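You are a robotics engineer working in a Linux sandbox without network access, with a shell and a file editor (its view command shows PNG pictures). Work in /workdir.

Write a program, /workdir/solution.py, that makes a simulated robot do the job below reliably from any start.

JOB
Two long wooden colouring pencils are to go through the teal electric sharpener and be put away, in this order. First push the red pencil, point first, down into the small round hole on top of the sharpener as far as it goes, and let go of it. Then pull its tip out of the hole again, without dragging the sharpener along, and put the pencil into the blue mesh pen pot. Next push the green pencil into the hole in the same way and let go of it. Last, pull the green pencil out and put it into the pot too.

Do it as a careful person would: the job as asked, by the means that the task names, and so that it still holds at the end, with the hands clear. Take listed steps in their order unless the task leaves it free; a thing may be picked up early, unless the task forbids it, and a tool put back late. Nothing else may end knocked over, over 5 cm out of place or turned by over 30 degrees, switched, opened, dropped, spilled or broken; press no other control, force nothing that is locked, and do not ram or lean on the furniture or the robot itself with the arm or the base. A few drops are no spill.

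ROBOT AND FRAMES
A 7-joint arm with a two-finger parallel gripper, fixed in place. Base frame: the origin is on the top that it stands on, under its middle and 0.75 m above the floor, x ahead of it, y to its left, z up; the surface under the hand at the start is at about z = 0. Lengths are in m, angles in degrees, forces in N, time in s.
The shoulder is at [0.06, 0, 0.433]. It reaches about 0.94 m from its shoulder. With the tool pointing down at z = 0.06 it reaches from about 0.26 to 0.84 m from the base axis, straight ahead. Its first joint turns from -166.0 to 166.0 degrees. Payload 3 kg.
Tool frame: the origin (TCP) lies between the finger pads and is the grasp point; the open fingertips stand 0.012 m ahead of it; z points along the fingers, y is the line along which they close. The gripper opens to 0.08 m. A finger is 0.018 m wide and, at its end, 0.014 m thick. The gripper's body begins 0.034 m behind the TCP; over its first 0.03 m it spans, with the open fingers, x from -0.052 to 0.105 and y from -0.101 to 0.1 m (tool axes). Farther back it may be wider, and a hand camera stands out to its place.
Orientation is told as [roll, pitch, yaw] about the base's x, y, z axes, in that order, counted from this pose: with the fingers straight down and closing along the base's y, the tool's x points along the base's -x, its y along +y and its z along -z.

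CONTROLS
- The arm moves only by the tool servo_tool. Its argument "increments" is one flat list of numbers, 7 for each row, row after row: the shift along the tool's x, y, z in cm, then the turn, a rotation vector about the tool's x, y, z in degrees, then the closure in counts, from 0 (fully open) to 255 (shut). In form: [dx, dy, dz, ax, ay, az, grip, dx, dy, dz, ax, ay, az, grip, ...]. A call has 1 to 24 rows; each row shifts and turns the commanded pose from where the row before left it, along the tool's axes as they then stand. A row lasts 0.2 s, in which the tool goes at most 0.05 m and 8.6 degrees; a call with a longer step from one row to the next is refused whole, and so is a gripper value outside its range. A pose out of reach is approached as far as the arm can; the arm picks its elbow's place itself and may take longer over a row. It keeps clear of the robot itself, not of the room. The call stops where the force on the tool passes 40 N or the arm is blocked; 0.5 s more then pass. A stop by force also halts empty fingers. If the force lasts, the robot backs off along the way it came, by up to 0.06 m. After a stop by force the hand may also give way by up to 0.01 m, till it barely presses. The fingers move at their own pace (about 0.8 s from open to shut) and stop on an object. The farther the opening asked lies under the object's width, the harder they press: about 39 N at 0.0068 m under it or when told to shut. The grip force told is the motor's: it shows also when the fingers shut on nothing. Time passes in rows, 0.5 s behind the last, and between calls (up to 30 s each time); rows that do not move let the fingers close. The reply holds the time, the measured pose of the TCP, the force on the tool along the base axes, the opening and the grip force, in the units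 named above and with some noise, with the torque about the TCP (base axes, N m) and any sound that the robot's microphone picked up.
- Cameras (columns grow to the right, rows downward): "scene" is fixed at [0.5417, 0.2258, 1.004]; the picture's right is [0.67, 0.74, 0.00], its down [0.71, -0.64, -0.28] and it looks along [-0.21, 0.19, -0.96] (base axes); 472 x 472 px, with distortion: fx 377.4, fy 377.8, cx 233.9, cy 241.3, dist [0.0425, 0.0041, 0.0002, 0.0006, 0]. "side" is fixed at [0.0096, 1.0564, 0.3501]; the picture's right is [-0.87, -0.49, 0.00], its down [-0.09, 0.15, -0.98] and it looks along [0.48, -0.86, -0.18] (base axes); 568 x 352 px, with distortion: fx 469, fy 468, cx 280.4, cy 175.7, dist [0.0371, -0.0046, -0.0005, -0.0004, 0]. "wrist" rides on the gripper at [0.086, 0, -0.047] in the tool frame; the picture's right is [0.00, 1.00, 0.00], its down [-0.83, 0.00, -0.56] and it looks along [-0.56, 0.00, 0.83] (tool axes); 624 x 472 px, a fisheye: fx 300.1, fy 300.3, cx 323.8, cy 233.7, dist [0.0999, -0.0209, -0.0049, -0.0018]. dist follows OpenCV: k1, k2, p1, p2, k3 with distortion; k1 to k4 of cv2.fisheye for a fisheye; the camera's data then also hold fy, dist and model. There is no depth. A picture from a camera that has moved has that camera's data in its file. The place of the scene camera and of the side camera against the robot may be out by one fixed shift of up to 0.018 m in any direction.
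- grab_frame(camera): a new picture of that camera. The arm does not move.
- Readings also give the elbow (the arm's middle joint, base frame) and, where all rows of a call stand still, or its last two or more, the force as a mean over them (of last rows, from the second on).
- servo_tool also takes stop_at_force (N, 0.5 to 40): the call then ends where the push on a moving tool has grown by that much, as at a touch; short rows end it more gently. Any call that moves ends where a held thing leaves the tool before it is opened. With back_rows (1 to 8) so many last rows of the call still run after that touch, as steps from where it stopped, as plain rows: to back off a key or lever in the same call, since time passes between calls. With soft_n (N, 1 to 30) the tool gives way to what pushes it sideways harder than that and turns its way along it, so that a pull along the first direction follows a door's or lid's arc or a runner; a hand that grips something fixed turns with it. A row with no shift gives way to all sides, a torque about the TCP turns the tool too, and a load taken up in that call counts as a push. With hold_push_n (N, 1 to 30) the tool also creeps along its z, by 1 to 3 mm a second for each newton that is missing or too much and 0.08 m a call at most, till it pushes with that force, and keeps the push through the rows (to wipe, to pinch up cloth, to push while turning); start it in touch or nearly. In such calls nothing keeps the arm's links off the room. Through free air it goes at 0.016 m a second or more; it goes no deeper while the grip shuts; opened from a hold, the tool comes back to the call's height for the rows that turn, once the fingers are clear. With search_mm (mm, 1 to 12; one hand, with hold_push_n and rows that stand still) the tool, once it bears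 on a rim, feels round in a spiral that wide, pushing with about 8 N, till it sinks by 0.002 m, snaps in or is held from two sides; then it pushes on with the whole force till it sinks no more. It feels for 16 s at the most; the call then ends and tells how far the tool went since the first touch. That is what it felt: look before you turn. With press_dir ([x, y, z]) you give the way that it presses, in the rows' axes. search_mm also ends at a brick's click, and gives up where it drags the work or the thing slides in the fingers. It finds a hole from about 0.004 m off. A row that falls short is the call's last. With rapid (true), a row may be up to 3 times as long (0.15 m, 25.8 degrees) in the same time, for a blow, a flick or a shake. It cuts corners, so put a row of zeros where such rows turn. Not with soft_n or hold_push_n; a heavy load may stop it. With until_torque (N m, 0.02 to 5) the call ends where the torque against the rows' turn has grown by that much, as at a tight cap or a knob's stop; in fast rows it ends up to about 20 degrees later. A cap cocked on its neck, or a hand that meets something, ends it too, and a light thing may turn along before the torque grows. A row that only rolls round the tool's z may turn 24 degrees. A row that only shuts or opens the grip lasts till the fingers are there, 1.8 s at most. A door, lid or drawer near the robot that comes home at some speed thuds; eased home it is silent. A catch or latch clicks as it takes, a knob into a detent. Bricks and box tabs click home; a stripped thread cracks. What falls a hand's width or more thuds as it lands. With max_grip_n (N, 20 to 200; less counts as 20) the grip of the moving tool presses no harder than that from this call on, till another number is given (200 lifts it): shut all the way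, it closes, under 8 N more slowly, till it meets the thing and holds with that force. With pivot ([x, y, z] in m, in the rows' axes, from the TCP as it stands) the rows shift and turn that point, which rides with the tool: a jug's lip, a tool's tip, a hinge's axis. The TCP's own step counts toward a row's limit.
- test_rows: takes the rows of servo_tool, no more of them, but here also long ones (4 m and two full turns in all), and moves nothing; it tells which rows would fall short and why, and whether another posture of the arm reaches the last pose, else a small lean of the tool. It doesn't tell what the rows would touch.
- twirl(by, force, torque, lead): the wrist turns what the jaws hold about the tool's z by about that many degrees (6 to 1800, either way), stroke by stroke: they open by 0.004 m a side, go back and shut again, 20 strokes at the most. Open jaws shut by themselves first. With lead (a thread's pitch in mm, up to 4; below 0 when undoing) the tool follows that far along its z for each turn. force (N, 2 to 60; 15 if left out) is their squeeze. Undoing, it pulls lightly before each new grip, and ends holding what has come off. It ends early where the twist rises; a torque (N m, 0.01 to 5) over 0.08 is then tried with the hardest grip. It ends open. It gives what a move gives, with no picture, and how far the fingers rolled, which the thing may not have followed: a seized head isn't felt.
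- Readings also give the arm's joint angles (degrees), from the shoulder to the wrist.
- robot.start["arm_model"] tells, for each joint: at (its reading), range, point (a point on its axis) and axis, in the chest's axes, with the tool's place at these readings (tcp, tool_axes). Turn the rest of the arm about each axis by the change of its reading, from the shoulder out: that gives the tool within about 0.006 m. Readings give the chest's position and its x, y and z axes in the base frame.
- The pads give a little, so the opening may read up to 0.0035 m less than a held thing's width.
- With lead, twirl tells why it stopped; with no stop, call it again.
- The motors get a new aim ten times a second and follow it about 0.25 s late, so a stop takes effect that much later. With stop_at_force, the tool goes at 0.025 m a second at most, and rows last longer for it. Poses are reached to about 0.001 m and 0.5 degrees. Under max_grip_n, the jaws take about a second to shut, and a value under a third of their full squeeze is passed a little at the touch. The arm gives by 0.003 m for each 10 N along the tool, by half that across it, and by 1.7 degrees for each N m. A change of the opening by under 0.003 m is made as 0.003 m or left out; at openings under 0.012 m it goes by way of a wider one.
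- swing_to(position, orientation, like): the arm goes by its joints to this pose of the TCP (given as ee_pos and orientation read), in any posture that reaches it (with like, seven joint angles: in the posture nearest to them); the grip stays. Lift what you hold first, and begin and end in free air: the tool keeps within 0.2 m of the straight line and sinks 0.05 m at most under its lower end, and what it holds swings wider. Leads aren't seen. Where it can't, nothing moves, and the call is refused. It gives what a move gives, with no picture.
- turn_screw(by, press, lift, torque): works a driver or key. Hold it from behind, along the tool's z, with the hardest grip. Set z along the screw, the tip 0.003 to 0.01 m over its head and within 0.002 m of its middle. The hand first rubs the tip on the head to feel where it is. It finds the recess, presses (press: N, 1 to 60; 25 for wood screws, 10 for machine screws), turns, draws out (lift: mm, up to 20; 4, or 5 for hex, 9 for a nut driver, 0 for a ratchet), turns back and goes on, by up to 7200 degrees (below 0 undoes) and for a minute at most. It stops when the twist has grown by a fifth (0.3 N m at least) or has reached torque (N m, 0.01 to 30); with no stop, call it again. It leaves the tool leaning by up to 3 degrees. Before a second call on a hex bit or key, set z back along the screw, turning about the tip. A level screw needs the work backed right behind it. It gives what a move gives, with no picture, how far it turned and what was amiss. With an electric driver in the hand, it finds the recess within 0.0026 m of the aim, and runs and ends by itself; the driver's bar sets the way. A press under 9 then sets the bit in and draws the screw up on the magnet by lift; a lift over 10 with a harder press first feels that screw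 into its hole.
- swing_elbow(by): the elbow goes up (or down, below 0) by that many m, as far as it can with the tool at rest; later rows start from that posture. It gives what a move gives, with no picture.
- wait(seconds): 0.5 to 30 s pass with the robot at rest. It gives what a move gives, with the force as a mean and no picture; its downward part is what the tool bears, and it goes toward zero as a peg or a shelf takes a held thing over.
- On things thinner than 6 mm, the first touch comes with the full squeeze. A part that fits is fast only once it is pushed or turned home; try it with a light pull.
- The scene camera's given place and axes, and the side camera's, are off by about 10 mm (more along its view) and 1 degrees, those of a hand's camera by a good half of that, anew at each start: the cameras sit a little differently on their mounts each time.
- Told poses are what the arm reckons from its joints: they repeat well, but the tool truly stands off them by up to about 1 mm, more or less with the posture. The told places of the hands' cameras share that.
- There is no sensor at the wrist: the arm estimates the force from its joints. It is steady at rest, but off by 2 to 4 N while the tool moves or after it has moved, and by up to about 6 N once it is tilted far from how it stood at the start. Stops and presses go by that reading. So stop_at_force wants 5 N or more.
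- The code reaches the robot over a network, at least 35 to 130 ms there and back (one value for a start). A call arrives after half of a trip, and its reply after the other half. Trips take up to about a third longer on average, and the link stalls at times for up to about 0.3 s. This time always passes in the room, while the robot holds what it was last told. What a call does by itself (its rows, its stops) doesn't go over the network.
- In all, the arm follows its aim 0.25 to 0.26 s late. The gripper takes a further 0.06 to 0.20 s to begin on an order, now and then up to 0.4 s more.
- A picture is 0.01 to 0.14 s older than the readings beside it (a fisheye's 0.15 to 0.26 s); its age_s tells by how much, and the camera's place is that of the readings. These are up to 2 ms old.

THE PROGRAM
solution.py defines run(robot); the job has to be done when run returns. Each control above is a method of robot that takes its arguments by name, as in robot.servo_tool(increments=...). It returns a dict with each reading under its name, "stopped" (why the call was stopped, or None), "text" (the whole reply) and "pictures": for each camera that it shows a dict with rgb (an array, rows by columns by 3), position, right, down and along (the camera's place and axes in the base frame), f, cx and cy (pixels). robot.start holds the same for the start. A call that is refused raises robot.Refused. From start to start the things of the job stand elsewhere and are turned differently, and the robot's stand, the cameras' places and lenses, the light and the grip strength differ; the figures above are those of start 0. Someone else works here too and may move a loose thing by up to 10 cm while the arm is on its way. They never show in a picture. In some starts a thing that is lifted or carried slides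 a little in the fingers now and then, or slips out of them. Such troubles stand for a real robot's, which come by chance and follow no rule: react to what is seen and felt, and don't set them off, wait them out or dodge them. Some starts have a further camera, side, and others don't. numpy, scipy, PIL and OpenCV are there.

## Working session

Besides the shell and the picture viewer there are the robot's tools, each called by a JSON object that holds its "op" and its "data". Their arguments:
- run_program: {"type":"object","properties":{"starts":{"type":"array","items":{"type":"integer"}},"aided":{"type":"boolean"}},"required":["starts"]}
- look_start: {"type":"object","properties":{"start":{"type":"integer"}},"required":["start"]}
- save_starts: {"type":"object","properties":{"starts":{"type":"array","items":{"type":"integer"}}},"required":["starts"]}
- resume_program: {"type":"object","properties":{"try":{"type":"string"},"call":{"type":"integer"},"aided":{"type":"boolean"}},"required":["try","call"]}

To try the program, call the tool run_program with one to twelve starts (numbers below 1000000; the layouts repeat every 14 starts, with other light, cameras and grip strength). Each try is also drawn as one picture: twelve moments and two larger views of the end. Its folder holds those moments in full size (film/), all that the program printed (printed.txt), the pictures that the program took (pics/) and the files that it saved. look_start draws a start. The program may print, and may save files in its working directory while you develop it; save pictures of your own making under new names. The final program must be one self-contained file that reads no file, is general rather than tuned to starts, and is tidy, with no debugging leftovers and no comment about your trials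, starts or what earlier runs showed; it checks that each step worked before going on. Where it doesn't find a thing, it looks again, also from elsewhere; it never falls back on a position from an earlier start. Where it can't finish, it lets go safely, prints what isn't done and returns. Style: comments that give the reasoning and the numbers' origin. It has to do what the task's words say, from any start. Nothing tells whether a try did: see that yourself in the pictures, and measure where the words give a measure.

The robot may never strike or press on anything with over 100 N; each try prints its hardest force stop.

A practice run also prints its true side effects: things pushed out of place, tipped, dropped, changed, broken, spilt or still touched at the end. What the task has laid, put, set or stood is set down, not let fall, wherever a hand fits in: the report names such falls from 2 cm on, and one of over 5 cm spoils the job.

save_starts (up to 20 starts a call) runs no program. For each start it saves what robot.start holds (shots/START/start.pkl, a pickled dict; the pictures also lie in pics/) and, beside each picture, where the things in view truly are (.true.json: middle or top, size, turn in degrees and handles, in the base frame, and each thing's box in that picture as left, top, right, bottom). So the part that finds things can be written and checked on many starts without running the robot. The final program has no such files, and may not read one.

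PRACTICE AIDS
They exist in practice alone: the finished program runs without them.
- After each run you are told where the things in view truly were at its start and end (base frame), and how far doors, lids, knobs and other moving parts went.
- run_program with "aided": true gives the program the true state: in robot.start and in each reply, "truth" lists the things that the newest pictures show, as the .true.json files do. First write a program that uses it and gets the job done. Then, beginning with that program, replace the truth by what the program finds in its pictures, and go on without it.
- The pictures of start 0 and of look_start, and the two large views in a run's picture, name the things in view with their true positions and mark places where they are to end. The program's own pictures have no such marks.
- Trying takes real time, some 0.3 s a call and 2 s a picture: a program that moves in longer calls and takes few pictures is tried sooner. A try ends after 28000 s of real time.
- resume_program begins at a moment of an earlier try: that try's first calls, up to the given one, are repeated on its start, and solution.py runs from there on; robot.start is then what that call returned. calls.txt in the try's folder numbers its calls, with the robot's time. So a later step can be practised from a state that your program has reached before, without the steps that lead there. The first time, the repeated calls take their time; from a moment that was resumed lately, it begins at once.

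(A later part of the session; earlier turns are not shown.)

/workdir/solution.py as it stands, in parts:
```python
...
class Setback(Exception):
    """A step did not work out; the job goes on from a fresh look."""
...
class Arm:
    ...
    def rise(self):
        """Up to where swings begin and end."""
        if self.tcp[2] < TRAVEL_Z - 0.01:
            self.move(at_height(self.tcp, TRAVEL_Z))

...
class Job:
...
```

{"op": "run_program", "data": {"starts": [14,15,17,18,19,20,21,23,24,25,26,27], "aided": true}}

```text
start 14: the program ran to its end; ended at 251 s after 175 calls; force stops 0; side effects: none; picture: runs/016_start14/film.png
truly, at the start (base frame, m): blunt colouring pencil middle [0.569, 0.365, 0.004], turned -135.0 degrees; sharpener's mouth top [0.472, 0.18, 0.08], turned -135.0 degrees; pen pot middle [0.612, 0.579, 0.049], turned -166.0 degrees; colouring pencil middle [0.256, 0.309, 0.004], turned -135.0 degrees; felt pen middle [0.297, 0.136, 0.006], turned -48.0 degrees; electric pencil sharpener middle [0.485, 0.167, 0.059], turned -135.0 degrees; wine felt pen middle [0.306, 0.125, 0.006], turned 42.0 degrees; shavings tray middle [0.463, 0.189, 0.027], turned -135.0 degrees; felt pen middle [0.317, 0.116, 0.006], turned -48.0 degrees; felt pen middle [0.327, 0.107, 0.006], turned -48.0 degrees; felt pen middle [0.337, 0.095, 0.006], turned -48.0 degrees; felt pen cap middle [0.254, 0.097, 0.006], turned -48.0 degrees; felt pen cap middle [0.392, 0.107, 0.006], turned -49.0 degrees; wine felt pen cap middle [0.263, 0.086, 0.006], turned 42.0 degrees; lime felt pen middle [0.346, 0.084, 0.006], turned -49.0 degrees; felt pen cap middle [0.274, 0.078, 0.006], turned -48.0 degrees
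truly, at the end (base frame, m): blunt colouring pencil middle [0.61, 0.593, 0.073], turned 57.0 degrees; sharpener's mouth top [0.472, 0.18, 0.08], turned -135.0 degrees; pen pot middle [0.612, 0.579, 0.049], turned -166.0 degrees; colouring pencil middle [0.6, 0.592, 0.077], turned -47.0 degrees; left lamp head middle [0.658, -0.081, 0.332], turned to 0.0 degrees (shut 0.0, open -35.0); electric pencil sharpener middle [0.485, 0.167, 0.059], turned -135.0 degrees; shavings tray middle [0.463, 0.189, 0.027], turned -135.0 degrees
truly, parts that move: left lamp head turns from 0 (shut) to -35 (open) degrees: 0 at the start, 0 to 0 on the way, 0 at the end
Both pencils have been through the sharpener and stand in the pot.
 calls 175

start 15: the program ran to its end; ended at 261 s after 172 calls; force stops 0; side effects: none; picture: runs/016_start15/film.png
truly, at the start (base frame, m): blunt colouring pencil middle [0.604, 0.329, 0.004], turned -135.0 degrees; sharpener's mouth top [0.495, 0.14, 0.08], turned -87.0 degrees; pen pot middle [0.518, 0.547, 0.049], turned 9.0 degrees; colouring pencil middle [0.292, 0.274, 0.004], turned -135.0 degrees; left lamp head middle [0.694, -0.116, 0.332], turned to 0.0 degrees (shut 0.0, open -35.0); electric pencil sharpener middle [0.513, 0.141, 0.059], turned -87.0 degrees; felt pen middle [0.432, 0.0, 0.006], turned -49.0 degrees; magenta felt pen middle [0.443, -0.026, 0.006], turned -50.0 degrees; navy felt pen middle [0.42, 0.011, 0.006], turned 41.0 degrees; raspberry felt pen middle [0.442, -0.009, 0.006], turned -50.0 degrees; sky felt pen middle [0.411, 0.021, 0.006], turned -49.0 degrees; raspberry felt pen cap middle [0.398, -0.046, 0.006], turned -50.0 degrees; salmon felt pen middle [0.458,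 -0.03, 0.006], turned -50.0 degrees; felt pen cap middle [0.388, -0.038, 0.006], turned -49.0 degrees; forest felt pen middle [0.4, 0.029, 0.006], turned -49.0 degrees; navy felt pen cap middle [0.377, -0.027, 0.006], turned 41.0 degrees
truly, at the end (base frame, m): blunt colouring pencil middle [0.517, 0.561, 0.074], turned 22.0 degrees; sharpener's mouth top [0.495, 0.14, 0.08], turned -87.0 degrees; pen pot middle [0.518, 0.547, 0.049], turned 9.0 degrees; colouring pencil middle [0.506, 0.56, 0.077], turned 91.0 degrees; electric pencil sharpener middle [0.513, 0.141, 0.059], turned -87.0 degrees; left lamp head middle [0.694, -0.116, 0.332], turned to 0.0 degrees (shut 0.0, open -35.0); shavings tray middle [0.482, 0.139, 0.027], turned -87.0 degrees
truly, parts that move: left lamp head turns from 0 (shut) to -35 (open) degrees: 0 at the start, 0 to 0 on the way, 0 at the end; left table drawer slides from 0 (shut) to 320 (open) mm: 0 at the start, 0 to 0 on the way, 0 at the end
Both pencils have been through the sharpener and stand in the pot.
 calls 172

start 17: the program ran to its end; ended at 321 s after 209 calls; force stops 0; side effects: none; picture: runs/016_start17/film.png
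truly, at the start (base frame, m): blunt colouring pencil middle [0.604, 0.4, 0.004], turned -135.0 degrees; sharpener's mouth top [0.549, 0.251, 0.08], turned 126.0 degrees; pen pot middle [0.641, 0.609, 0.049], turned -174.0 degrees; colouring pencil middle [0.292, 0.345, 0.004], turned -135.0 degrees; electric pencil sharpener middle [0.535, 0.24, 0.059], turned 126.0 degrees; left lamp head middle [0.694, -0.045, 0.332], turned to 0.0 degrees (shut 0.0, open -35.0); shavings tray middle [0.56, 0.259, 0.027], turned 126.0 degrees; felt pen cap middle [0.427, 0.142, 0.006], turned -49.0 degrees; felt pen middle [0.362, 0.142, 0.006], turned -48.0 degrees; felt pen middle [0.352, 0.151, 0.006], turned -48.0 degrees; wine felt pen middle [0.341, 0.16, 0.006], turned 42.0 degrees; felt pen middle [0.372, 0.13, 0.006], turned -48.0 degrees; felt pen middle [0.333, 0.171, 0.006], turned -48.0 degrees; lime felt pen middle [0.381, 0.12, 0.006], turned -49.0 degrees; forest felt pen middle [0.4, 0.1, 0.006], turned -49.0 degrees; sky felt pen middle [0.411, 0.092, 0.006], turned -49.0 degrees
truly, at the end (base frame, m): blunt colouring pencil middle [0.642, 0.622, 0.073], turned -16.0 degrees; sharpener's mouth top [0.549, 0.251, 0.08], turned 126.0 degrees; pen pot middle [0.641, 0.609, 0.049], turned -174.0 degrees; colouring pencil middle [0.634, 0.624, 0.076], turned 33.0 degrees; left lamp head middle [0.694, -0.045, 0.332], turned to 0.0 degrees (shut 0.0, open -35.0); electric pencil sharpener middle [0.535, 0.24, 0.059], turned 126.0 degrees; shavings tray middle [0.56, 0.259, 0.027], turned 126.0 degrees
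truly, parts that move: left lamp head turns from 0 (shut) to -35 (open) degrees: 0 at the start, 0 to 0 on the way, 0 at the end; left table drawer slides from 0 (shut) to 320 (open) mm: 0 at the start, 0 to 0 on the way, 0 at the end
Both pencils have been through the sharpener and stand in the pot.
 calls 209

start 18: the program ran to its end; ended at 256 s after 175 calls; force stops 0; side effects: none; picture: runs/016_start18/film.png
truly, at the start (base frame, m): blunt colouring pencil middle [0.604, 0.4, 0.004], turned -135.0 degrees; sharpener's mouth top [0.516, 0.229, 0.08], turned -87.0 degrees; pen pot middle [0.491, 0.395, 0.049], turned 76.0 degrees; colouring pencil middle [0.292, 0.345, 0.004], turned -135.0 degrees
truly, at the end (base frame, m): blunt colouring pencil middle [0.488, 0.408, 0.074], turned -8.0 degrees; sharpener's mouth top [0.516, 0.229, 0.08], turned -87.0 degrees; pen pot middle [0.491, 0.395, 0.049], turned 76.0 degrees; colouring pencil middle [0.48, 0.408, 0.076], turned 24.0 degrees; left lamp head middle [0.694, -0.045, 0.332], turned to 0.0 degrees (shut 0.0, open -35.0); electric pencil sharpener middle [0.534, 0.23, 0.059], turned -87.0 degrees; shavings tray middle [0.503, 0.228, 0.027], turned -87.0 degrees
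truly, parts that move: left lamp head turns from 0 (shut) to -35 (open) degrees: 0 at the start, 0 to 0 on the way, 0 at the end
Both pencils have been through the sharpener and stand in the pot.
 calls 175

start 19: the program ran to its end; ended at 346 s after 209 calls; force stops 0; side effects: none; picture: runs/016_start19/film.png
truly, at the start (base frame, m): blunt colouring pencil middle [0.604, 0.329, 0.004], turned -135.0 degrees; sharpener's mouth top [0.575, 0.174, 0.08], turned -9.0 degrees; pen pot middle [0.486, 0.533, 0.049], turned 61.0 degrees; colouring pencil middle [0.292, 0.274, 0.004], turned -135.0 degrees; left lamp head middle [0.694, -0.116, 0.332], turned to 0.0 degrees (shut 0.0, open -35.0); felt pen middle [0.497, -0.068, 0.006], turned -51.0 degrees; felt pen middle [0.489, -0.057, 0.006], turned -50.0 degrees; felt pen middle [0.478, -0.049, 0.006], turned -50.0 degrees; rust felt pen cap middle [0.504, -0.01, 0.006], turned -50.0 degrees; salmon felt pen middle [0.458, -0.03, 0.006], turned -50.0 degrees; magenta felt pen cap middle [0.487, 0.012, 0.006], turned -50.0 degrees; rust felt pen middle [0.459, -0.047, 0.006], turned -50.0 degrees; raspberry felt pen middle [0.442, -0.009, 0.006], turned -50.0 degrees; magenta felt pen middle [0.443, -0.026, 0.006], turned -50.0 degrees; felt pen cap middle [0.452, -0.105, 0.006], turned -51.0 degrees; felt pen cap middle [0.444, -0.094, 0.006], turned -50.0 degrees
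truly, at the end (base frame, m): blunt colouring pencil middle [0.48, 0.546, 0.074], turned 45.0 degrees; sharpener's mouth top [0.575, 0.174, 0.08], turned -9.0 degrees; pen pot middle [0.486, 0.533, 0.049], turned 61.0 degrees; colouring pencil middle [0.49, 0.55, 0.076], turned -21.0 degrees; electric pencil sharpener middle [0.577, 0.192, 0.059], turned -9.0 degrees; left lamp head middle [0.694, -0.116, 0.332], turned to 0.0 degrees (shut 0.0, open -35.0); shavings tray middle [0.573, 0.161, 0.027], turned -9.0 degrees
truly, parts that move: left lamp head turns from 0 (shut) to -35 (open) degrees: 0 at the start, 0 to 0 on the way, 0 at the end; left table drawer slides from 0 (shut) to 320 (open) mm: 0 at the start, 0 to 0 on the way, 0 at the end
Both pencils have been through the sharpener and stand in the pot.
 calls 209

start 20: the program ran to its end; ended at 328 s after 214 calls; force stops 0; side effects: none; picture: runs/016_start20/film.png
truly, at the start (base frame, m): blunt colouring pencil middle [0.604, 0.329, 0.004], turned -135.0 degrees; sharpener's mouth top [0.596, 0.172, 0.08], turned 134.0 degrees; pen pot middle [0.601, 0.57, 0.049], turned 6.0 degrees; colouring pencil middle [0.292, 0.274, 0.004], turned -135.0 degrees; felt pen middle [0.333, 0.101, 0.006], turned -48.0 degrees
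truly, at the end (base frame, m): blunt colouring pencil middle [0.602, 0.583, 0.074], turned -93.0 degrees; sharpener's mouth top [0.596, 0.172, 0.08], turned 134.0 degrees; pen pot middle [0.601, 0.57, 0.049], turned 6.0 degrees; colouring pencil middle [0.593, 0.584, 0.076], turned 22.0 degrees; left lamp head middle [0.694, -0.116, 0.332], turned to 0.0 degrees (shut 0.0, open -35.0); electric pencil sharpener middle [0.583, 0.16, 0.059], turned 134.0 degrees; shavings tray middle [0.605, 0.182, 0.027], turned 134.0 degrees
truly, parts that move: left lamp head turns from 0 (shut) to -35 (open) degrees: 0 at the start, 0 to 0 on the way, 0 at the end; left table drawer slides from 0 (shut) to 320 (open) mm: 0 at the start, 0 to 0 on the way, 0 at the end
Both pencils have been through the sharpener and stand in the pot.
 calls 214

start 21: the program ran to its end; ended at 348 s after 217 calls; force stops 0; side effects: none; picture: runs/016_start21/film.png
truly, at the start (base frame, m): blunt colouring pencil middle [0.604, 0.4, 0.004], turned -135.0 degrees; sharpener's mouth top [0.581, 0.293, 0.08], turned 168.0 degrees; pen pot middle [0.571, 0.595, 0.049], turned -45.0 degrees; colouring pencil middle [0.292, 0.345, 0.004], turned -135.0 degrees
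truly, at the end (base frame, m): blunt colouring pencil middle [0.569, 0.609, 0.074], turned -75.0 degrees; sharpener's mouth top [0.581, 0.293, 0.08], turned 168.0 degrees; pen pot middle [0.571, 0.595, 0.049], turned -45.0 degrees; colouring pencil middle [0.559, 0.608, 0.076], turned 98.0 degrees; left lamp head middle [0.694, -0.045, 0.332], turned to 0.0 degrees (shut 0.0, open -35.0); electric pencil sharpener middle [0.577, 0.276, 0.059], turned 168.0 degrees; shavings tray middle [0.583, 0.306, 0.027], turned 168.0 degrees
truly, parts that move: left lamp head turns from 0 (shut) to -35 (open) degrees: 0 at the start, 0 to 0 on the way, 0 at the end; left table drawer slides from 0 (shut) to 320 (open) mm: 0 at the start, 0 to 0 on the way, 0 at the end
Both pencils have been through the sharpener and stand in the pot.
 calls 215

start 23: the program ran to its end; ended at 311 s after 206 calls; force stops 0; side effects: none; picture: runs/016_start23/film.png
truly, at the start (base frame, m): blunt colouring pencil middle [0.569, 0.365, 0.004], turned -135.0 degrees; sharpener's mouth top [0.523, 0.214, 0.08], turned -128.0 degrees; pen pot middle [0.707, 0.373, 0.049], turned 44.0 degrees; colouring pencil middle [0.256, 0.309, 0.004], turned -135.0 degrees
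truly, at the end (base frame, m): blunt colouring pencil middle [0.72, 0.373, 0.074], turned -21.0 degrees; sharpener's mouth top [0.523, 0.214, 0.08], turned -128.0 degrees; pen pot middle [0.707, 0.373, 0.049], turned 44.0 degrees; colouring pencil middle [0.72, 0.365, 0.076], turned -156.0 degrees; left lamp head middle [0.658, -0.081, 0.332], turned to 0.0 degrees (shut 0.0, open -35.0); electric pencil sharpener middle [0.537, 0.203, 0.059], turned -128.0 degrees; shavings tray middle [0.512, 0.222, 0.027], turned -127.0 degrees
truly, parts that move: left lamp head turns from 0 (shut) to -35 (open) degrees: 0 at the start, 0 to 0 on the way, 0 at the end; left table drawer slides from 0 (shut) to 320 (open) mm: 0 at the start, 0 to 0 on the way, 0 at the end
Both pencils have been through the sharpener and stand in the pot.
 calls 206

start 24: the program ran to its end; ended at 329 s after 209 calls; force stops 0; side effects: none; picture: runs/016_start24/film.png
truly, at the start (base frame, m): blunt colouring pencil middle [0.604, 0.4, 0.004], turned -135.0 degrees; sharpener's mouth top [0.597, 0.278, 0.08], turned 40.0 degrees; pen pot middle [0.795, 0.34, 0.049], turned -139.0 degrees; colouring pencil middle [0.292, 0.345, 0.004], turned -135.0 degrees; electric pencil sharpener middle [0.586, 0.292, 0.059], turned 40.0 degrees; felt pen middle [0.333, 0.171, 0.006], turned -48.0 degrees; wine felt pen middle [0.341, 0.16, 0.006], turned 42.0 degrees; felt pen middle [0.352, 0.151, 0.006], turned -48.0 degrees; felt pen middle [0.362, 0.142, 0.006], turned -48.0 degrees; felt pen middle [0.372, 0.13, 0.006], turned -48.0 degrees; felt pen cap middle [0.427, 0.142, 0.006], turned -49.0 degrees; lime felt pen middle [0.381, 0.12, 0.006], turned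 -49.0 degrees; felt pen cap middle [0.29, 0.133, 0.006], turned -48.0 degrees; wine felt pen cap middle [0.299, 0.122, 0.006], turned 42.0 degrees; felt pen cap middle [0.309, 0.113, 0.006], turned -48.0 degrees; forest felt pen middle [0.4, 0.1, 0.006], turned -49.0 degrees
truly, at the end (base frame, m): blunt colouring pencil middle [0.809, 0.337, 0.074], turned 148.0 degrees; sharpener's mouth top [0.597, 0.278, 0.08], turned 40.0 degrees; pen pot middle [0.795, 0.34, 0.049], turned -139.0 degrees; colouring pencil middle [0.806, 0.33, 0.075], turned -157.0 degrees; left lamp head middle [0.694, -0.045, 0.332], turned to 0.0 degrees (shut 0.0, open -35.0); electric pencil sharpener middle [0.586, 0.292, 0.059], turned 40.0 degrees; shavings tray middle [0.606, 0.268, 0.027], turned 40.0 degrees; eraser middle [0.594, 0.106, 0.006], turned -110.0 degrees
truly, parts that move: left lamp head turns from 0 (shut) to -35 (open) degrees: 0 at the start, 0 to 0 on the way, 0 at the end; left table drawer slides from 0 (shut) to 320 (open) mm: 0 at the start, 0 to 0 on the way, 0 at the end; left lamp switch turns from -12 (shut) to 12 (open) degrees: 12 at the start, 12 to 12 on the way, 12 at the end
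Both pencils have been through the sharpener and stand in the pot.
 calls 209

start 25: the program ran to its end; ended at 327 s after 211 calls; force stops 0; side effects: none; picture: runs/016_start25/film.png
truly, at the start (base frame, m): blunt colouring pencil middle [0.569, 0.365, 0.004], turned -135.0 degrees; sharpener's mouth top [0.553, 0.265, 0.08], turned -177.0 degrees; pen pot middle [0.558, 0.547, 0.049], turned 138.0 degrees; colouring pencil middle [0.256, 0.309, 0.004], turned -135.0 degrees; left lamp head middle [0.658, -0.081, 0.332], turned to 0.0 degrees (shut 0.0, open -35.0); left lamp switch middle [0.686, -0.085, 0.032], turned to 12.0 degrees (shut -12.0, open 12.0); felt pen middle [0.462, -0.033, 0.006], turned -51.0 degrees; felt pen middle [0.453, -0.022, 0.006], turned -50.0 degrees; felt pen middle [0.442, -0.014, 0.006], turned -50.0 degrees; rust felt pen cap middle [0.468, 0.025, 0.006], turned -50.0 degrees; felt pen cap middle [0.417, -0.069, 0.006], turned -51.0 degrees; rust felt pen middle [0.424, -0.012, 0.006], turned -50.0 degrees; salmon felt pen middle [0.423, 0.005, 0.006], turned -50.0 degrees; felt pen cap middle [0.409, -0.059, 0.006], turned -50.0 degrees; left panel lamp plug middle [0.517, -0.385, 0.14], turned -135.0 degrees; magenta felt pen cap middle [0.452, 0.047, 0.006], turned -50.0 degrees
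truly, at the end (base frame, m): blunt colouring pencil middle [0.556, 0.56, 0.073], turned 63.0 degrees; sharpener's mouth top [0.553, 0.265, 0.08], turned -177.0 degrees; pen pot middle [0.558, 0.547, 0.049], turned 138.0 degrees; colouring pencil middle [0.547, 0.559, 0.076], turned -40.0 degrees; left lamp head middle [0.658, -0.081, 0.332], turned to 0.0 degrees (shut 0.0, open -35.0); electric pencil sharpener middle [0.554, 0.247, 0.059], turned -177.0 degrees; shavings tray middle [0.552, 0.278, 0.027], turned -177.0 degrees
truly, parts that move: left lamp head turns from 0 (shut) to -35 (open) degrees: 0 at the start, 0 to 0 on the way, 0 at the end; left lamp switch turns from -12 (shut) to 12 (open) degrees: 12 at the start, 12 to 12 on the way, 12 at the end; left table drawer slides from 0 (shut) to 320 (open) mm: 0 at the start, 0 to 0 on the way, 0 at the end
Both pencils have been through the sharpener and stand in the pot.
 calls 211

start 26: the program ran to its end; ended at 322 s after 215 calls; force stops 0; side effects: none; picture: runs/016_start26/film.png
truly, at the start (base frame, m): blunt colouring pencil middle [0.604, 0.329, 0.004], turned -135.0 degrees; sharpener's mouth top [0.578, 0.218, 0.08], turned -161.0 degrees; pen pot middle [0.533, 0.547, 0.049], turned 60.0 degrees; colouring pencil middle [0.292, 0.274, 0.004], turned -135.0 degrees; electric pencil sharpener middle [0.584, 0.201, 0.059], turned -161.0 degrees; shavings tray middle [0.574, 0.23, 0.027], turned -161.0 degrees; felt pen middle [0.333, 0.101, 0.006], turned -48.0 degrees; wine felt pen middle [0.341, 0.09, 0.006], turned 42.0 degrees; felt pen cap middle [0.428, 0.071, 0.006], turned -49.0 degrees; felt pen middle [0.352, 0.081, 0.006], turned -48.0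 degrees; felt pen middle [0.362, 0.071, 0.006], turned -48.0 degrees; felt pen middle [0.372, 0.059, 0.006], turned -48.0 degrees; lime felt pen middle [0.381, 0.049, 0.006], turned -49.0 degrees; forest felt pen middle [0.4, 0.029, 0.006], turned -49.0 degrees; sky felt pen middle [0.411, 0.021, 0.006], turned -49.0 degrees; felt pen middle [0.384, 0.033, 0.006], turned -49.0 degrees
truly, at the end (base frame, m): blunt colouring pencil middle [0.522, 0.558, 0.074], turned -121.0 degrees; sharpener's mouth top [0.578, 0.218, 0.08], turned -161.0 degrees; pen pot middle [0.533, 0.547, 0.049], turned 60.0 degrees; colouring pencil middle [0.529, 0.561, 0.075], turned -49.0 degrees; electric pencil sharpener middle [0.584, 0.201, 0.059], turned -161.0 degrees; left lamp head middle [0.694, -0.116, 0.332], turned to 0.0 degrees (shut 0.0, open -35.0); shavings tray middle [0.574, 0.23, 0.027], turned -161.0 degrees
truly, parts that move: left lamp head turns from 0 (shut) to -35 (open) degrees: 0 at the start, 0 to 0 on the way, 0 at the end; left table drawer slides from 0 (shut) to 320 (open) mm: 0 at the start, 0 to 0 on the way, 0 at the end
Both pencils have been through the sharpener and stand in the pot.
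 calls 215

start 27: the program ran to its end; ended at 316 s after 210 calls; force stops 1, the hardest at 40 N; side effects: none; picture: runs/016_start27/film.png
truly, at the start (base frame, m): blunt colouring pencil middle [0.604, 0.4, 0.004], turned -135.0 degrees; sharpener's mouth top [0.561, 0.254, 0.08], turned -1.0 degrees; pen pot middle [0.492, 0.6, 0.049], turned -59.0 degrees; colouring pencil middle [0.292, 0.345, 0.004], turned -135.0 degrees; electric pencil sharpener middle [0.561, 0.272, 0.059], turned -1.0 degrees; felt pen middle [0.333, 0.171, 0.006], turned -48.0 degrees; wine felt pen middle [0.341, 0.16, 0.006], turned 42.0 degrees; felt pen middle [0.352, 0.151, 0.006], turned -48.0 degrees; shavings tray middle [0.561, 0.241, 0.027], turned -1.0 degrees; felt pen middle [0.362, 0.142, 0.006], turned -48.0 degrees; felt pen middle [0.372, 0.13, 0.006], turned -48.0 degrees; felt pen cap middle [0.427, 0.142, 0.006], turned -49.0 degrees; felt pen cap middle [0.29, 0.133, 0.006], turned -48.0 degrees; lime felt pen middle [0.381, 0.12, 0.006], turned -49.0 degrees
truly, at the end (base frame, m): blunt colouring pencil middle [0.492, 0.614, 0.074], turned 21.0 degrees; sharpener's mouth top [0.561, 0.254, 0.08], turned -1.0 degrees; pen pot middle [0.492, 0.6, 0.049], turned -59.0 degrees; colouring pencil middle [0.481, 0.612, 0.076], turned 90.0 degrees; electric pencil sharpener middle [0.561, 0.272, 0.059], turned -1.0 degrees; left lamp head middle [0.694, -0.045, 0.332], turned to 0.0 degrees (shut 0.0, open -35.0); shavings tray middle [0.561, 0.241, 0.027], turned -1.0 degrees
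truly, parts that move: left lamp head turns from 0 (shut) to -35 (open) degrees: 0 at the start, 0 to 0 on the way, 0 at the end; left table drawer slides from 0 (shut) to 320 (open) mm: 0 at the start, 0 to 0 on the way, 0 at the end
Both pencils have been through the sharpener and stand in the pot.
 calls 208
```

```bash
cd /workdir; grep -h "limit" runs/016_start27/out.txt runs/012_start5/out.txt -B2 -A1 | cut -c1-230; grep -h "touch_desk.*stopped" runs/01[56]_*/out.txt | awk '{print $6}' | tr -d ']' | sort | uniq -c | tr '\n' ' '; echo; grep -h "touch_desk" runs/01[56]_*/out.txt | grep -v stopped | awk '{print $6}' | tr -d ']' | sort | uniq -c | tr '\n' ' '; echo; grep -h "\['" runs/01[256]_*/out.txt | grep -v "^    >" | cut -c1-260 | head
```

```text
    > follow_lying ['red'] P(186.1 325.2 3.7 | 0.887 -0.461 -0.000) 0.0s
  70 pick_up/touch_desk:servo_tool 115.5 [0.3078, 0.2617, 0.0174] [0.0, -11.6, 152.4] F [1.7, -0.1, -0.1] w 0.0257  
  71 pick_up/touch_desk:servo_tool 117.7 [0.3081, 0.2615, 0.0142] [0.0, -11.6, 152.4] F [2.4, 0.5, -0.2] w 0.0257 stopped in row 9: the force on the tool passed its limit at 40 N (the readings are from after the stop); the c 
  72 pick_up:servo_tool 119.3 [0.3081, 0.2615, 0.0141] [0.0, -11.6, 152.4] F [2.3, 0.5, -0.2] w 0.0069  
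--
    > follow_lying ['green'] P(229.1 335.8 3.7 | 0.708 -0.706 -0.000) 0.0s
  134 pick_up/touch_desk:servo_tool 221.2 [0.3256, 0.2385, 0.0178] [0.2, -12.0, 134.8] F [1.0, -0.7, 0.0] w 0.0255  
  135 pick_up/touch_desk:servo_tool 223.7 [0.3258, 0.2385, 0.014] [0.2, -12.1, 134.8] F [1.7, -2.7, -0.9] w 0.0255 stopped in row 10: the force on the tool passed its limit at 40 N (the readings are from after the stop); the  
  136 pick_up:servo_tool 225.4 [0.3259, 0.2385, 0.014] [0.2, -12.1, 134.8] F [1.7, -2.6, -0.9] w 0.0068  
      1 0.0134       1 0.0135       2 0.0136       8 0.0137       6 0.0138      18 0.0139      10 0.014       5 0.0141       6 0.0142       2 0.0146       3 0.0167       3 0.0173       3 0.0178 
      1 0.0164       1 0.0166       1 0.0167       3 0.0168       2 0.0171       4 0.0172       6 0.0173       4 0.0174       3 0.0175       3 0.0176       6 0.0177       1 0.0178       3 0.0179       5 0.018       3 0.0181       3 0.0182       4 0.0183       3 0.0184       1 0.0185       2 0.0186       1 0.0187       1 0.0189       1 0.0193 
```

```bash
cd /workdir && cat > dev/fault.py <<'E'

# ======== fault injection (development only)
_MOUTHS=[(.473,.18),(.495,.14),(.539,.198),(.549,.251),(.516,.229),(.575,.174),(.596,.172),(.581,.293),(.77,.094),(.522,.214),(.597,.278),(.553,.265),(.578,.218),(.561,.254)]
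def _hook(name, when, nth, action):
    f = getattr(Job, name); n = [0]
    def g(self, *a, **k):
        n[0] += 1; hit = n[0] == nth
        if hit and when == 'before': print('FAULT before', name, nth); action(self, None)
        r = f(self, *a, **k)
        if hit and when == 'after': print('FAULT after', name, nth); r = action(self, r)
        return r
    setattr(Job, name, g)
def _drop(job, r):
    job.arm.robot.servo_tool(increments=[0,0,0,0,0,0,205]*3); job.arm.robot.servo_tool(increments=[0,0,0,0,0,0,255]*3); return r
def _lift_drop(job, r): job.arm.rise(); return _drop(job, r)
def _shift(dx, dy): return lambda job, r: r + np.array([dx, dy, 0])
def _fail(job, r): raise Setback('injected')
_job_init = Job.__init__
def _init(self, robot):
    _job_init(self, robot)
    m = [t for t in robot.start['truth'] if t['name'] == "sharpener's mouth"][0]['top']
    layout = int(np.argmin([np.hypot(m[0]-x, m[1]-y) for x, y in _MOUTHS]))
    for f in _FAULTS.get(layout, []): _hook(*f)
Job.__init__ = _init
E
cat > dev/faults1.py <<'E'
_FAULTS={0:[('pick_up','after',1,_drop),('pick_up','after',3,_lift_drop)],
 1:[('look_ahead','after',1,_drop)],
 2:[('aim_at_mouth','before',1,_drop)],
 4:[('aim_at_mouth','after',2,_drop)],
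 5:[('look_ahead','after',2,_drop)],
 6:[('pull_out','after',2,_drop)],
 9:[('look_ahead','after',1,_shift(.03,.03)),('look_ahead','after',3,_shift(.02,-.02))],
 10:[('look_ahead','after',1,_shift(.0,.015)),('look_ahead','after',3,_shift(-.05,.0))],
 13:[('push_in','after',1,_fail),('push_in','after',3,_fail)],
 8:[('push_in','after',1,_fail),('look_at_standing','after',3,_fail)]}
E
cat src/[a-z]_*.py dev/wrap.py dev/fault.py dev/faults1.py > solution.py
```

```text
(no output)
```

{"op": "run_program", "data": {"starts": [0,1,2,4,5,6,9,10,13,8], "aided": true}}

```text
start 0: the program ran to its end; ended at 362 s after 228 calls; force stops 0; side effects: none; picture: runs/017_start0/film.png
truly, at the start (base frame, m): blunt colouring pencil middle [0.569, 0.365, 0.004], turned -135.0 degrees; sharpener's mouth top [0.473, 0.18, 0.08], turned -135.0 degrees; pen pot middle [0.612, 0.579, 0.049], turned -166.0 degrees; colouring pencil middle [0.256, 0.309, 0.004], turned -135.0 degrees
truly, at the end (base frame, m): blunt colouring pencil middle [0.617, 0.593, 0.074], turned -6.0 degrees; sharpener's mouth top [0.473, 0.18, 0.08], turned -135.0 degrees; pen pot middle [0.612, 0.579, 0.049], turned -166.0 degrees; colouring pencil middle [0.604, 0.594, 0.076], turned 95.0 degrees; left lamp head middle [0.658, -0.081, 0.332], turned to 0.0 degrees (shut 0.0, open -35.0); electric pencil sharpener middle [0.485, 0.167, 0.059], turned -135.0 degrees; shavings tray middle [0.463, 0.189, 0.027], turned -135.0 degrees
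truly, parts that move: left lamp head turns from 0 (shut) to -35 (open) degrees: 0 at the start, 0 to 0 on the way, 0 at the end; left table drawer slides from 0 (shut) to 320 (open) mm: 0 at the start, 0 to 0 on the way, 0 at the end
FAULT after pick_up 1
red pencil: the pencil slipped out of the fingers
FAULT after pick_up 3
green pencil: the pencil slipped out of the fingers
Both pencils have been through the sharpener and stand in the pot.
 calls 228

start 1: the program ran to its end; ended at 237 s after 165 calls; force stops 0; side effects: pencil red was dropped, not set down; picture: runs/017_start1/film.png
truly, at the start (base frame, m): blunt colouring pencil middle [0.604, 0.329, 0.004], turned -135.0 degrees; sharpener's mouth top [0.495, 0.14, 0.08], turned -87.0 degrees; pen pot middle [0.518, 0.547, 0.049], turned 9.0 degrees; colouring pencil middle [0.292, 0.274, 0.004], turned -135.0 degrees; left lamp head middle [0.694, -0.116, 0.332], turned to 0.0 degrees (shut 0.0, open -35.0); electric pencil sharpener middle [0.513, 0.141, 0.059], turned -87.0 degrees; shavings tray middle [0.482, 0.139, 0.027], turned -87.0 degrees; felt pen cap middle [0.428, 0.071, 0.006], turned -49.0 degrees; magenta felt pen cap middle [0.487, 0.012, 0.006], turned -50.0 degrees; sky felt pen middle [0.411, 0.021, 0.006], turned -49.0 degrees; forest felt pen middle [0.4, 0.029, 0.006], turned -49.0 degrees; lime felt pen middle [0.381, 0.049, 0.006], turned -49.0 degrees; navy felt pen middle [0.42, 0.011, 0.006], turned 41.0 degrees; felt pen middle [0.372, 0.059, 0.006], turned -48.0 degrees; felt pen middle [0.432, 0.0, 0.006], turned -49.0 degrees; felt pen middle [0.362, 0.071, 0.006], turned -48.0 degrees
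truly, at the end (base frame, m): blunt colouring pencil middle [0.426, 0.101, 0.017], turned -167.0 degrees; sharpener's mouth top [0.495, 0.14, 0.08], turned -87.0 degrees; pen pot middle [0.518, 0.547, 0.049], turned 9.0 degrees; colouring pencil middle [0.292, 0.274, 0.004], turned -135.0 degrees
truly, parts that move: left lamp head turns from 0 (shut) to -35 (open) degrees: 0 at the start, 0 to 0 on the way, 0 at the end; left table drawer slides from 0 (shut) to 320 (open) mm: 0 at the start, 0 to 0 on the way, 0 at the end
FAULT after look_ahead 1
red pencil: the pencil slipped out of the fingers
red pencil: the pencil is not seen
red pencil: the pencil is not seen
red pencil: the pencil is not seen
red pencil: the pencil is not seen
red pencil: the pencil is not seen
red pencil: the pencil is not seen
red pencil: the pencil is not seen
red pencil: the pencil is not seen
red pencil: the pencil is not seen
red pencil: the pencil is not seen
red pencil: the pencil is not seen
Not done: the red pencil has not been through the sharpener.
Not done: the red pencil is not in the pot.
Not done: the green pencil has not been through the sharpener.
Not done: the green pencil is not in the pot.
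 calls 165

start 2: the program ran to its end; ended at 243 s after 166 calls; force stops 0; side effects: none; picture: runs/017_start2/film.png
truly, at the start (base frame, m): blunt colouring pencil middle [0.604, 0.4, 0.004], turned -135.0 degrees; sharpener's mouth top [0.539, 0.198, 0.08], turned 58.0 degrees; pen pot middle [0.638, 0.607, 0.049], turned -89.0 degrees; colouring pencil middle [0.292, 0.345, 0.004], turned -135.0 degrees; left lamp head middle [0.694, -0.045, 0.332], turned to 0.0 degrees (shut 0.0, open -35.0); electric pencil sharpener middle [0.524, 0.207, 0.059], turned 58.0 degrees; shavings tray middle [0.55, 0.191, 0.027], turned 58.0 degrees; felt pen cap middle [0.427, 0.142, 0.006], turned -49.0 degrees; magenta felt pen cap middle [0.487, 0.082, 0.006], turned -50.0 degrees; sky felt pen middle [0.411, 0.092, 0.006], turned -49.0 degrees; navy felt pen middle [0.42, 0.082, 0.006], turned 41.0 degrees; forest felt pen middle [0.4, 0.1, 0.006], turned -49.0 degrees; felt pen middle [0.432, 0.071, 0.006], turned -49.0 degrees; raspberry felt pen middle [0.442, 0.062, 0.006], turned -50.0 degrees; lime felt pen middle [0.381, 0.12, 0.006], turned -49.0 degrees; felt pen middle [0.372, 0.13, 0.006], turned -48.0 degrees
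truly, at the end (base frame, m): blunt colouring pencil middle [0.569, 0.088, 0.01], turned -145.0 degrees; sharpener's mouth top [0.539, 0.198, 0.08], turned 58.0 degrees; pen pot middle [0.638, 0.607, 0.049], turned -89.0 degrees; colouring pencil middle [0.292, 0.345, 0.004], turned -135.0 degrees; electric pencil sharpener middle [0.524, 0.207, 0.059], turned 58.0 degrees
truly, parts that move: left lamp head turns from 0 (shut) to -35 (open) degrees: 0 at the start, 0 to 0 on the way, 0 at the end
FAULT before aim_at_mouth 1
red pencil: the pencil slipped out of the fingers
red pencil: there is no clear way for the hand
red pencil: there is no clear way for the hand
red pencil: there is no clear way for the hand
red pencil: there is no clear way for the hand
red pencil: there is no clear way for the hand
red pencil: there is no clear way for the hand
red pencil: there is no clear way for the hand
red pencil: there is no clear way for the hand
red pencil: there is no clear way for the hand
red pencil: there is no clear way for the hand
red pencil: there is no clear way for the hand
Not done: the red pencil has not been through the sharpener.
Not done: the red pencil is not in the pot.
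Not done: the green pencil has not been through the sharpener.
Not done: the green pencil is not in the pot.
 calls 166

start 4: the program ran to its end; ended at 300 s after 210 calls; force stops 0; side effects: none; picture: runs/017_start4/film.png
truly, at the start (base frame, m): blunt colouring pencil middle [0.604, 0.4, 0.004], turned -135.0 degrees; sharpener's mouth top [0.516, 0.229, 0.08], turned -87.0 degrees; pen pot middle [0.491, 0.395, 0.049], turned 76.0 degrees; colouring pencil middle [0.292, 0.345, 0.004], turned -135.0 degrees; left lamp head middle [0.694, -0.045, 0.332], turned to 0.0 degrees (shut 0.0, open -35.0); electric pencil sharpener middle [0.534, 0.23, 0.059], turned -87.0 degrees; shavings tray middle [0.503, 0.228, 0.027], turned -87.0 degrees; eraser middle [0.594, 0.106, 0.006], turned -110.0 degrees; magenta felt pen cap middle [0.487, 0.082, 0.006], turned -50.0 degrees; felt pen cap middle [0.428, 0.142, 0.006], turned -49.0 degrees; rust felt pen cap middle [0.504, 0.061, 0.006], turned -50.0 degrees; navy felt pen middle [0.42, 0.081, 0.006], turned 41.0 degrees; felt pen middle [0.432, 0.071, 0.006], turned -49.0 degrees; raspberry felt pen middle [0.442, 0.062, 0.006], turned -50.0 degrees; sky felt pen middle [0.411, 0.092, 0.006], turned -49.0 degrees; forest felt pen middle [0.4, 0.1, 0.006], turned -49.0 degrees
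truly, at the end (base frame, m): blunt colouring pencil middle [0.482, 0.407, 0.074], turned 38.0 degrees; sharpener's mouth top [0.516, 0.229, 0.08], turned -87.0 degrees; pen pot middle [0.491, 0.395, 0.049], turned 76.0 degrees; colouring pencil middle [0.492, 0.411, 0.076], turned 97.0 degrees; electric pencil sharpener middle [0.534, 0.23, 0.059], turned -87.0 degrees; shavings tray middle [0.503, 0.228, 0.027], turned -87.0 degrees
truly, parts that move: left lamp head turns from 0 (shut) to -35 (open) degrees: 0 at the start, 0 to 0 on the way, 0 at the end; left table drawer slides from 0 (shut) to 320 (open) mm: 0 at the start, 0 to 0 on the way, 0 at the end
FAULT after aim_at_mouth 2
green pencil: the pencil slipped out of the fingers
Both pencils have been through the sharpener and stand in the pot.
 calls 210

start 5: the program ran to its end; ended at 469 s after 279 calls; force stops 0; side effects: none; picture: runs/017_start5/film.png
truly, at the start (base frame, m): blunt colouring pencil middle [0.604, 0.329, 0.004], turned -135.0 degrees; sharpener's mouth top [0.575, 0.174, 0.08], turned -9.0 degrees; pen pot middle [0.486, 0.533, 0.049], turned 61.0 degrees; colouring pencil middle [0.292, 0.274, 0.004], turned -135.0 degrees
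truly, at the end (base frame, m): blunt colouring pencil middle [0.547, 0.523, 0.074], turned -106.0 degrees; sharpener's mouth top [0.575, 0.174, 0.08], turned -9.0 degrees; pen pot middle [0.55, 0.509, 0.049], turned 66.0 degrees; colouring pencil middle [0.54, 0.524, 0.076], turned 18.0 degrees
truly, parts that move: left lamp head turns from 0 (shut) to -35 (open) degrees: 0 at the start, 0 to 0 on the way, 0 at the end; left table drawer slides from 0 (shut) to 320 (open) mm: 0 at the start, 0 to 0 on the way, 0 at the end
FAULT after look_ahead 2
red pencil: the pencil slipped out of the fingers
Both pencils have been through the sharpener and stand in the pot.
 calls 279

start 6: the program ran to its end; ended at 463 s after 279 calls; force stops 1, the hardest at 40 N; side effects: none; picture: runs/017_start6/film.png
truly, at the start (base frame, m): blunt colouring pencil middle [0.604, 0.329, 0.004], turned -135.0 degrees; sharpener's mouth top [0.596, 0.172, 0.08], turned 134.0 degrees; pen pot middle [0.601, 0.57, 0.049], turned 6.0 degrees; colouring pencil middle [0.292, 0.274, 0.004], turned -135.0 degrees; felt pen middle [0.333, 0.101, 0.006], turned -48.0 degrees; wine felt pen middle [0.341, 0.09, 0.006], turned 42.0 degrees; electric pencil sharpener middle [0.583, 0.16, 0.059], turned 134.0 degrees; felt pen middle [0.352, 0.081, 0.006], turned -48.0 degrees; felt pen middle [0.362, 0.071, 0.006], turned -48.0 degrees; felt pen middle [0.372, 0.059, 0.006], turned -48.0 degrees; felt pen cap middle [0.428, 0.071, 0.006], turned -49.0 degrees; lime felt pen middle [0.381, 0.049, 0.006], turned -49.0 degrees; felt pen cap middle [0.29, 0.062, 0.006], turned -48.0 degrees; wine felt pen cap middle [0.299, 0.051, 0.006], turned 42.0 degrees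; felt pen cap middle [0.309, 0.042, 0.006], turned -48.0 degrees; forest felt pen middle [0.4, 0.029, 0.006], turned -49.0 degrees
truly, at the end (base frame, m): blunt colouring pencil middle [0.599, 0.584, 0.073], turned 24.0 degrees; sharpener's mouth top [0.596, 0.172, 0.08], turned 134.0 degrees; pen pot middle [0.601, 0.57, 0.049], turned 6.0 degrees; colouring pencil middle [0.587, 0.585, 0.077], turned 60.0 degrees
truly, parts that move: left lamp head turns from 0 (shut) to -35 (open) degrees: 0 at the start, 0 to 0 on the way, 0 at the end; left table drawer slides from 0 (shut) to 320 (open) mm: 0 at the start, 0 to 0 on the way, 0 at the end
FAULT after pull_out 2
green pencil: the pencil slipped out of the fingers
Both pencils have been through the sharpener and stand in the pot.
 calls 279

start 9: the program ran to its end; ended at 388 s after 251 calls; force stops 0; side effects: none; picture: runs/017_start9/film.png
truly, at the start (base frame, m): blunt colouring pencil middle [0.569, 0.365, 0.004], turned -135.0 degrees; sharpener's mouth top [0.522, 0.214, 0.08], turned -128.0 degrees; pen pot middle [0.707, 0.373, 0.049], turned 44.0 degrees; colouring pencil middle [0.256, 0.309, 0.004], turned -135.0 degrees; felt pen middle [0.297, 0.136, 0.006], turned -48.0 degrees; wine felt pen middle [0.306, 0.125, 0.006], turned 42.0 degrees
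truly, at the end (base frame, m): blunt colouring pencil middle [0.72, 0.37, 0.073], turned 150.0 degrees; sharpener's mouth top [0.522, 0.214, 0.08], turned -128.0 degrees; pen pot middle [0.707, 0.374, 0.049], turned 44.0 degrees; colouring pencil middle [0.72, 0.363, 0.076], turned 160.0 degrees; left lamp head middle [0.658, -0.081, 0.332], turned to 0.0 degrees (shut 0.0, open -35.0); electric pencil sharpener middle [0.537, 0.203, 0.059], turned -128.0 degrees; shavings tray middle [0.512, 0.222, 0.027], turned -127.0 degrees
truly, parts that move: left lamp head turns from 0 (shut) to -35 (open) degrees: 0 at the start, 0 to 0 on the way, 0 at the end
FAULT after look_ahead 1
red pencil: the sharpener is no longer where it was
FAULT after look_ahead 3
red pencil: the pot is no longer where it was
Both pencils have been through the sharpener and stand in the pot.
 calls 251

start 10: the program ran to its end; ended at 405 s after 246 calls; force stops 0; side effects: none; picture: runs/017_start10/film.png
truly, at the start (base frame, m): blunt colouring pencil middle [0.604, 0.4, 0.004], turned -135.0 degrees; sharpener's mouth top [0.597, 0.278, 0.08], turned 40.0 degrees; pen pot middle [0.795, 0.339, 0.049], turned -139.0 degrees; colouring pencil middle [0.292, 0.345, 0.004], turned -135.0 degrees; felt pen middle [0.333, 0.171, 0.006], turned -48.0 degrees
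truly, at the end (base frame, m): blunt colouring pencil middle [0.809, 0.336, 0.074], turned 179.0 degrees; sharpener's mouth top [0.597, 0.278, 0.08], turned 40.0 degrees; pen pot middle [0.794, 0.34, 0.049], turned -139.0 degrees; colouring pencil middle [0.805, 0.329, 0.075], turned -125.0 degrees; left lamp head middle [0.694, -0.045, 0.332], turned to 0.0 degrees (shut 0.0, open -35.0); electric pencil sharpener middle [0.586, 0.292, 0.059], turned 40.0 degrees; eraser middle [0.594, 0.106, 0.006], turned -110.0 degrees; shavings tray middle [0.606, 0.268, 0.027], turned 40.0 degrees
truly, parts that move: left lamp head turns from 0 (shut) to -35 (open) degrees: 0 at the start, 0 to 0 on the way, 0 at the end; left lamp switch turns from -12 (shut) to 12 (open) degrees: 12 at the start, 12 to 12 on the way, 12 at the end
FAULT after look_ahead 1
red pencil: the sharpener is no longer where it was
FAULT after look_ahead 3
red pencil: the pot is no longer where it was
Both pencils have been through the sharpener and stand in the pot.
 calls 246

start 13: the program ran to its end; ended at 450 s after 301 calls; force stops 0; side effects: none; picture: runs/017_start13/film.png
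truly, at the start (base frame, m): blunt colouring pencil middle [0.604, 0.4, 0.004], turned -135.0 degrees; sharpener's mouth top [0.561, 0.254, 0.08], turned -1.0 degrees; pen pot middle [0.492, 0.6, 0.049], turned -59.0 degrees; colouring pencil middle [0.292, 0.345, 0.004], turned -135.0 degrees
truly, at the end (base frame, m): blunt colouring pencil middle [0.494, 0.614, 0.074], turned -4.0 degrees; sharpener's mouth top [0.561, 0.254, 0.08], turned -1.0 degrees; pen pot middle [0.492, 0.6, 0.049], turned -59.0 degrees; colouring pencil middle [0.487, 0.615, 0.076], turned 177.0 degrees; electric pencil sharpener middle [0.561, 0.272, 0.059], turned -1.0 degrees; left lamp head middle [0.694, -0.045, 0.332], turned to 0.0 degrees (shut 0.0, open -35.0); shavings tray middle [0.561, 0.241, 0.027], turned -1.0 degrees
truly, parts that move: left lamp head turns from 0 (shut) to -35 (open) degrees: 0 at the start, 0 to 0 on the way, 0 at the end; left table drawer slides from 0 (shut) to 320 (open) mm: 0 at the start, 0 to 0 on the way, 0 at the end
FAULT after push_in 1
red pencil: injected
FAULT after push_in 3
green pencil: injected
Both pencils have been through the sharpener and stand in the pot.
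 calls 301

start 8: the program ran to its end; ended at 403 s after 272 calls; force stops 0; side effects: none; picture: runs/017_start8/film.png
truly, at the start (base frame, m): blunt colouring pencil middle [0.604, 0.4, 0.004], turned -135.0 degrees; sharpener's mouth top [0.77, 0.094, 0.08], turned -67.0 degrees; pen pot middle [0.495, 0.562, 0.049], turned -140.0 degrees; colouring pencil middle [0.292, 0.345, 0.004], turned -135.0 degrees; felt pen middle [0.333, 0.171, 0.006], turned -48.0 degrees; wine felt pen middle [0.341, 0.16, 0.006], turned 42.0 degrees; felt pen middle [0.352, 0.151, 0.006], turned -48.0 degrees; felt pen middle [0.362, 0.142, 0.006], turned -48.0 degrees; felt pen cap middle [0.29, 0.133, 0.006], turned -48.0 degrees; wine felt pen cap middle [0.299, 0.122, 0.006], turned 42.0 degrees; felt pen middle [0.372, 0.13, 0.006], turned -48.0 degrees; felt pen cap middle [0.309, 0.113, 0.006], turned -48.0 degrees; lime felt pen middle [0.381, 0.12, 0.006], turned -49.0 degrees; felt pen cap middle [0.319, 0.104, 0.006], turned -48.0 degrees; felt pen cap middle [0.427, 0.142, 0.006], turned -49.0 degrees; felt pen cap middle [0.329, 0.092, 0.006], turned -48.0 degrees
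truly, at the end (base frame, m): blunt colouring pencil middle [0.491, 0.574, 0.073], turned -18.0 degrees; sharpener's mouth top [0.77, 0.094, 0.08], turned -67.0 degrees; pen pot middle [0.495, 0.561, 0.049], turned -140.0 degrees; colouring pencil middle [0.504, 0.579, 0.077], turned 142.0 degrees; left lamp head middle [0.694, -0.045, 0.332], turned to 0.0 degrees (shut 0.0, open -35.0)
truly, parts that move: left lamp head turns from 0 (shut) to -35 (open) degrees: 0 at the start, 0 to 0 on the way, 0 at the end; left table drawer slides from 0 (shut) to 320 (open) mm: 0 at the start, 0 to 0 on the way, 0 at the end; left lamp switch turns from -12 (shut) to 12 (open) degrees: 12 at the start, 12 to 12 on the way, 12 at the end
FAULT after push_in 1
red pencil: injected
FAULT after look_at_standing 3
green pencil: injected
Both pencils have been through the sharpener and stand in the pot.
 calls 272
```

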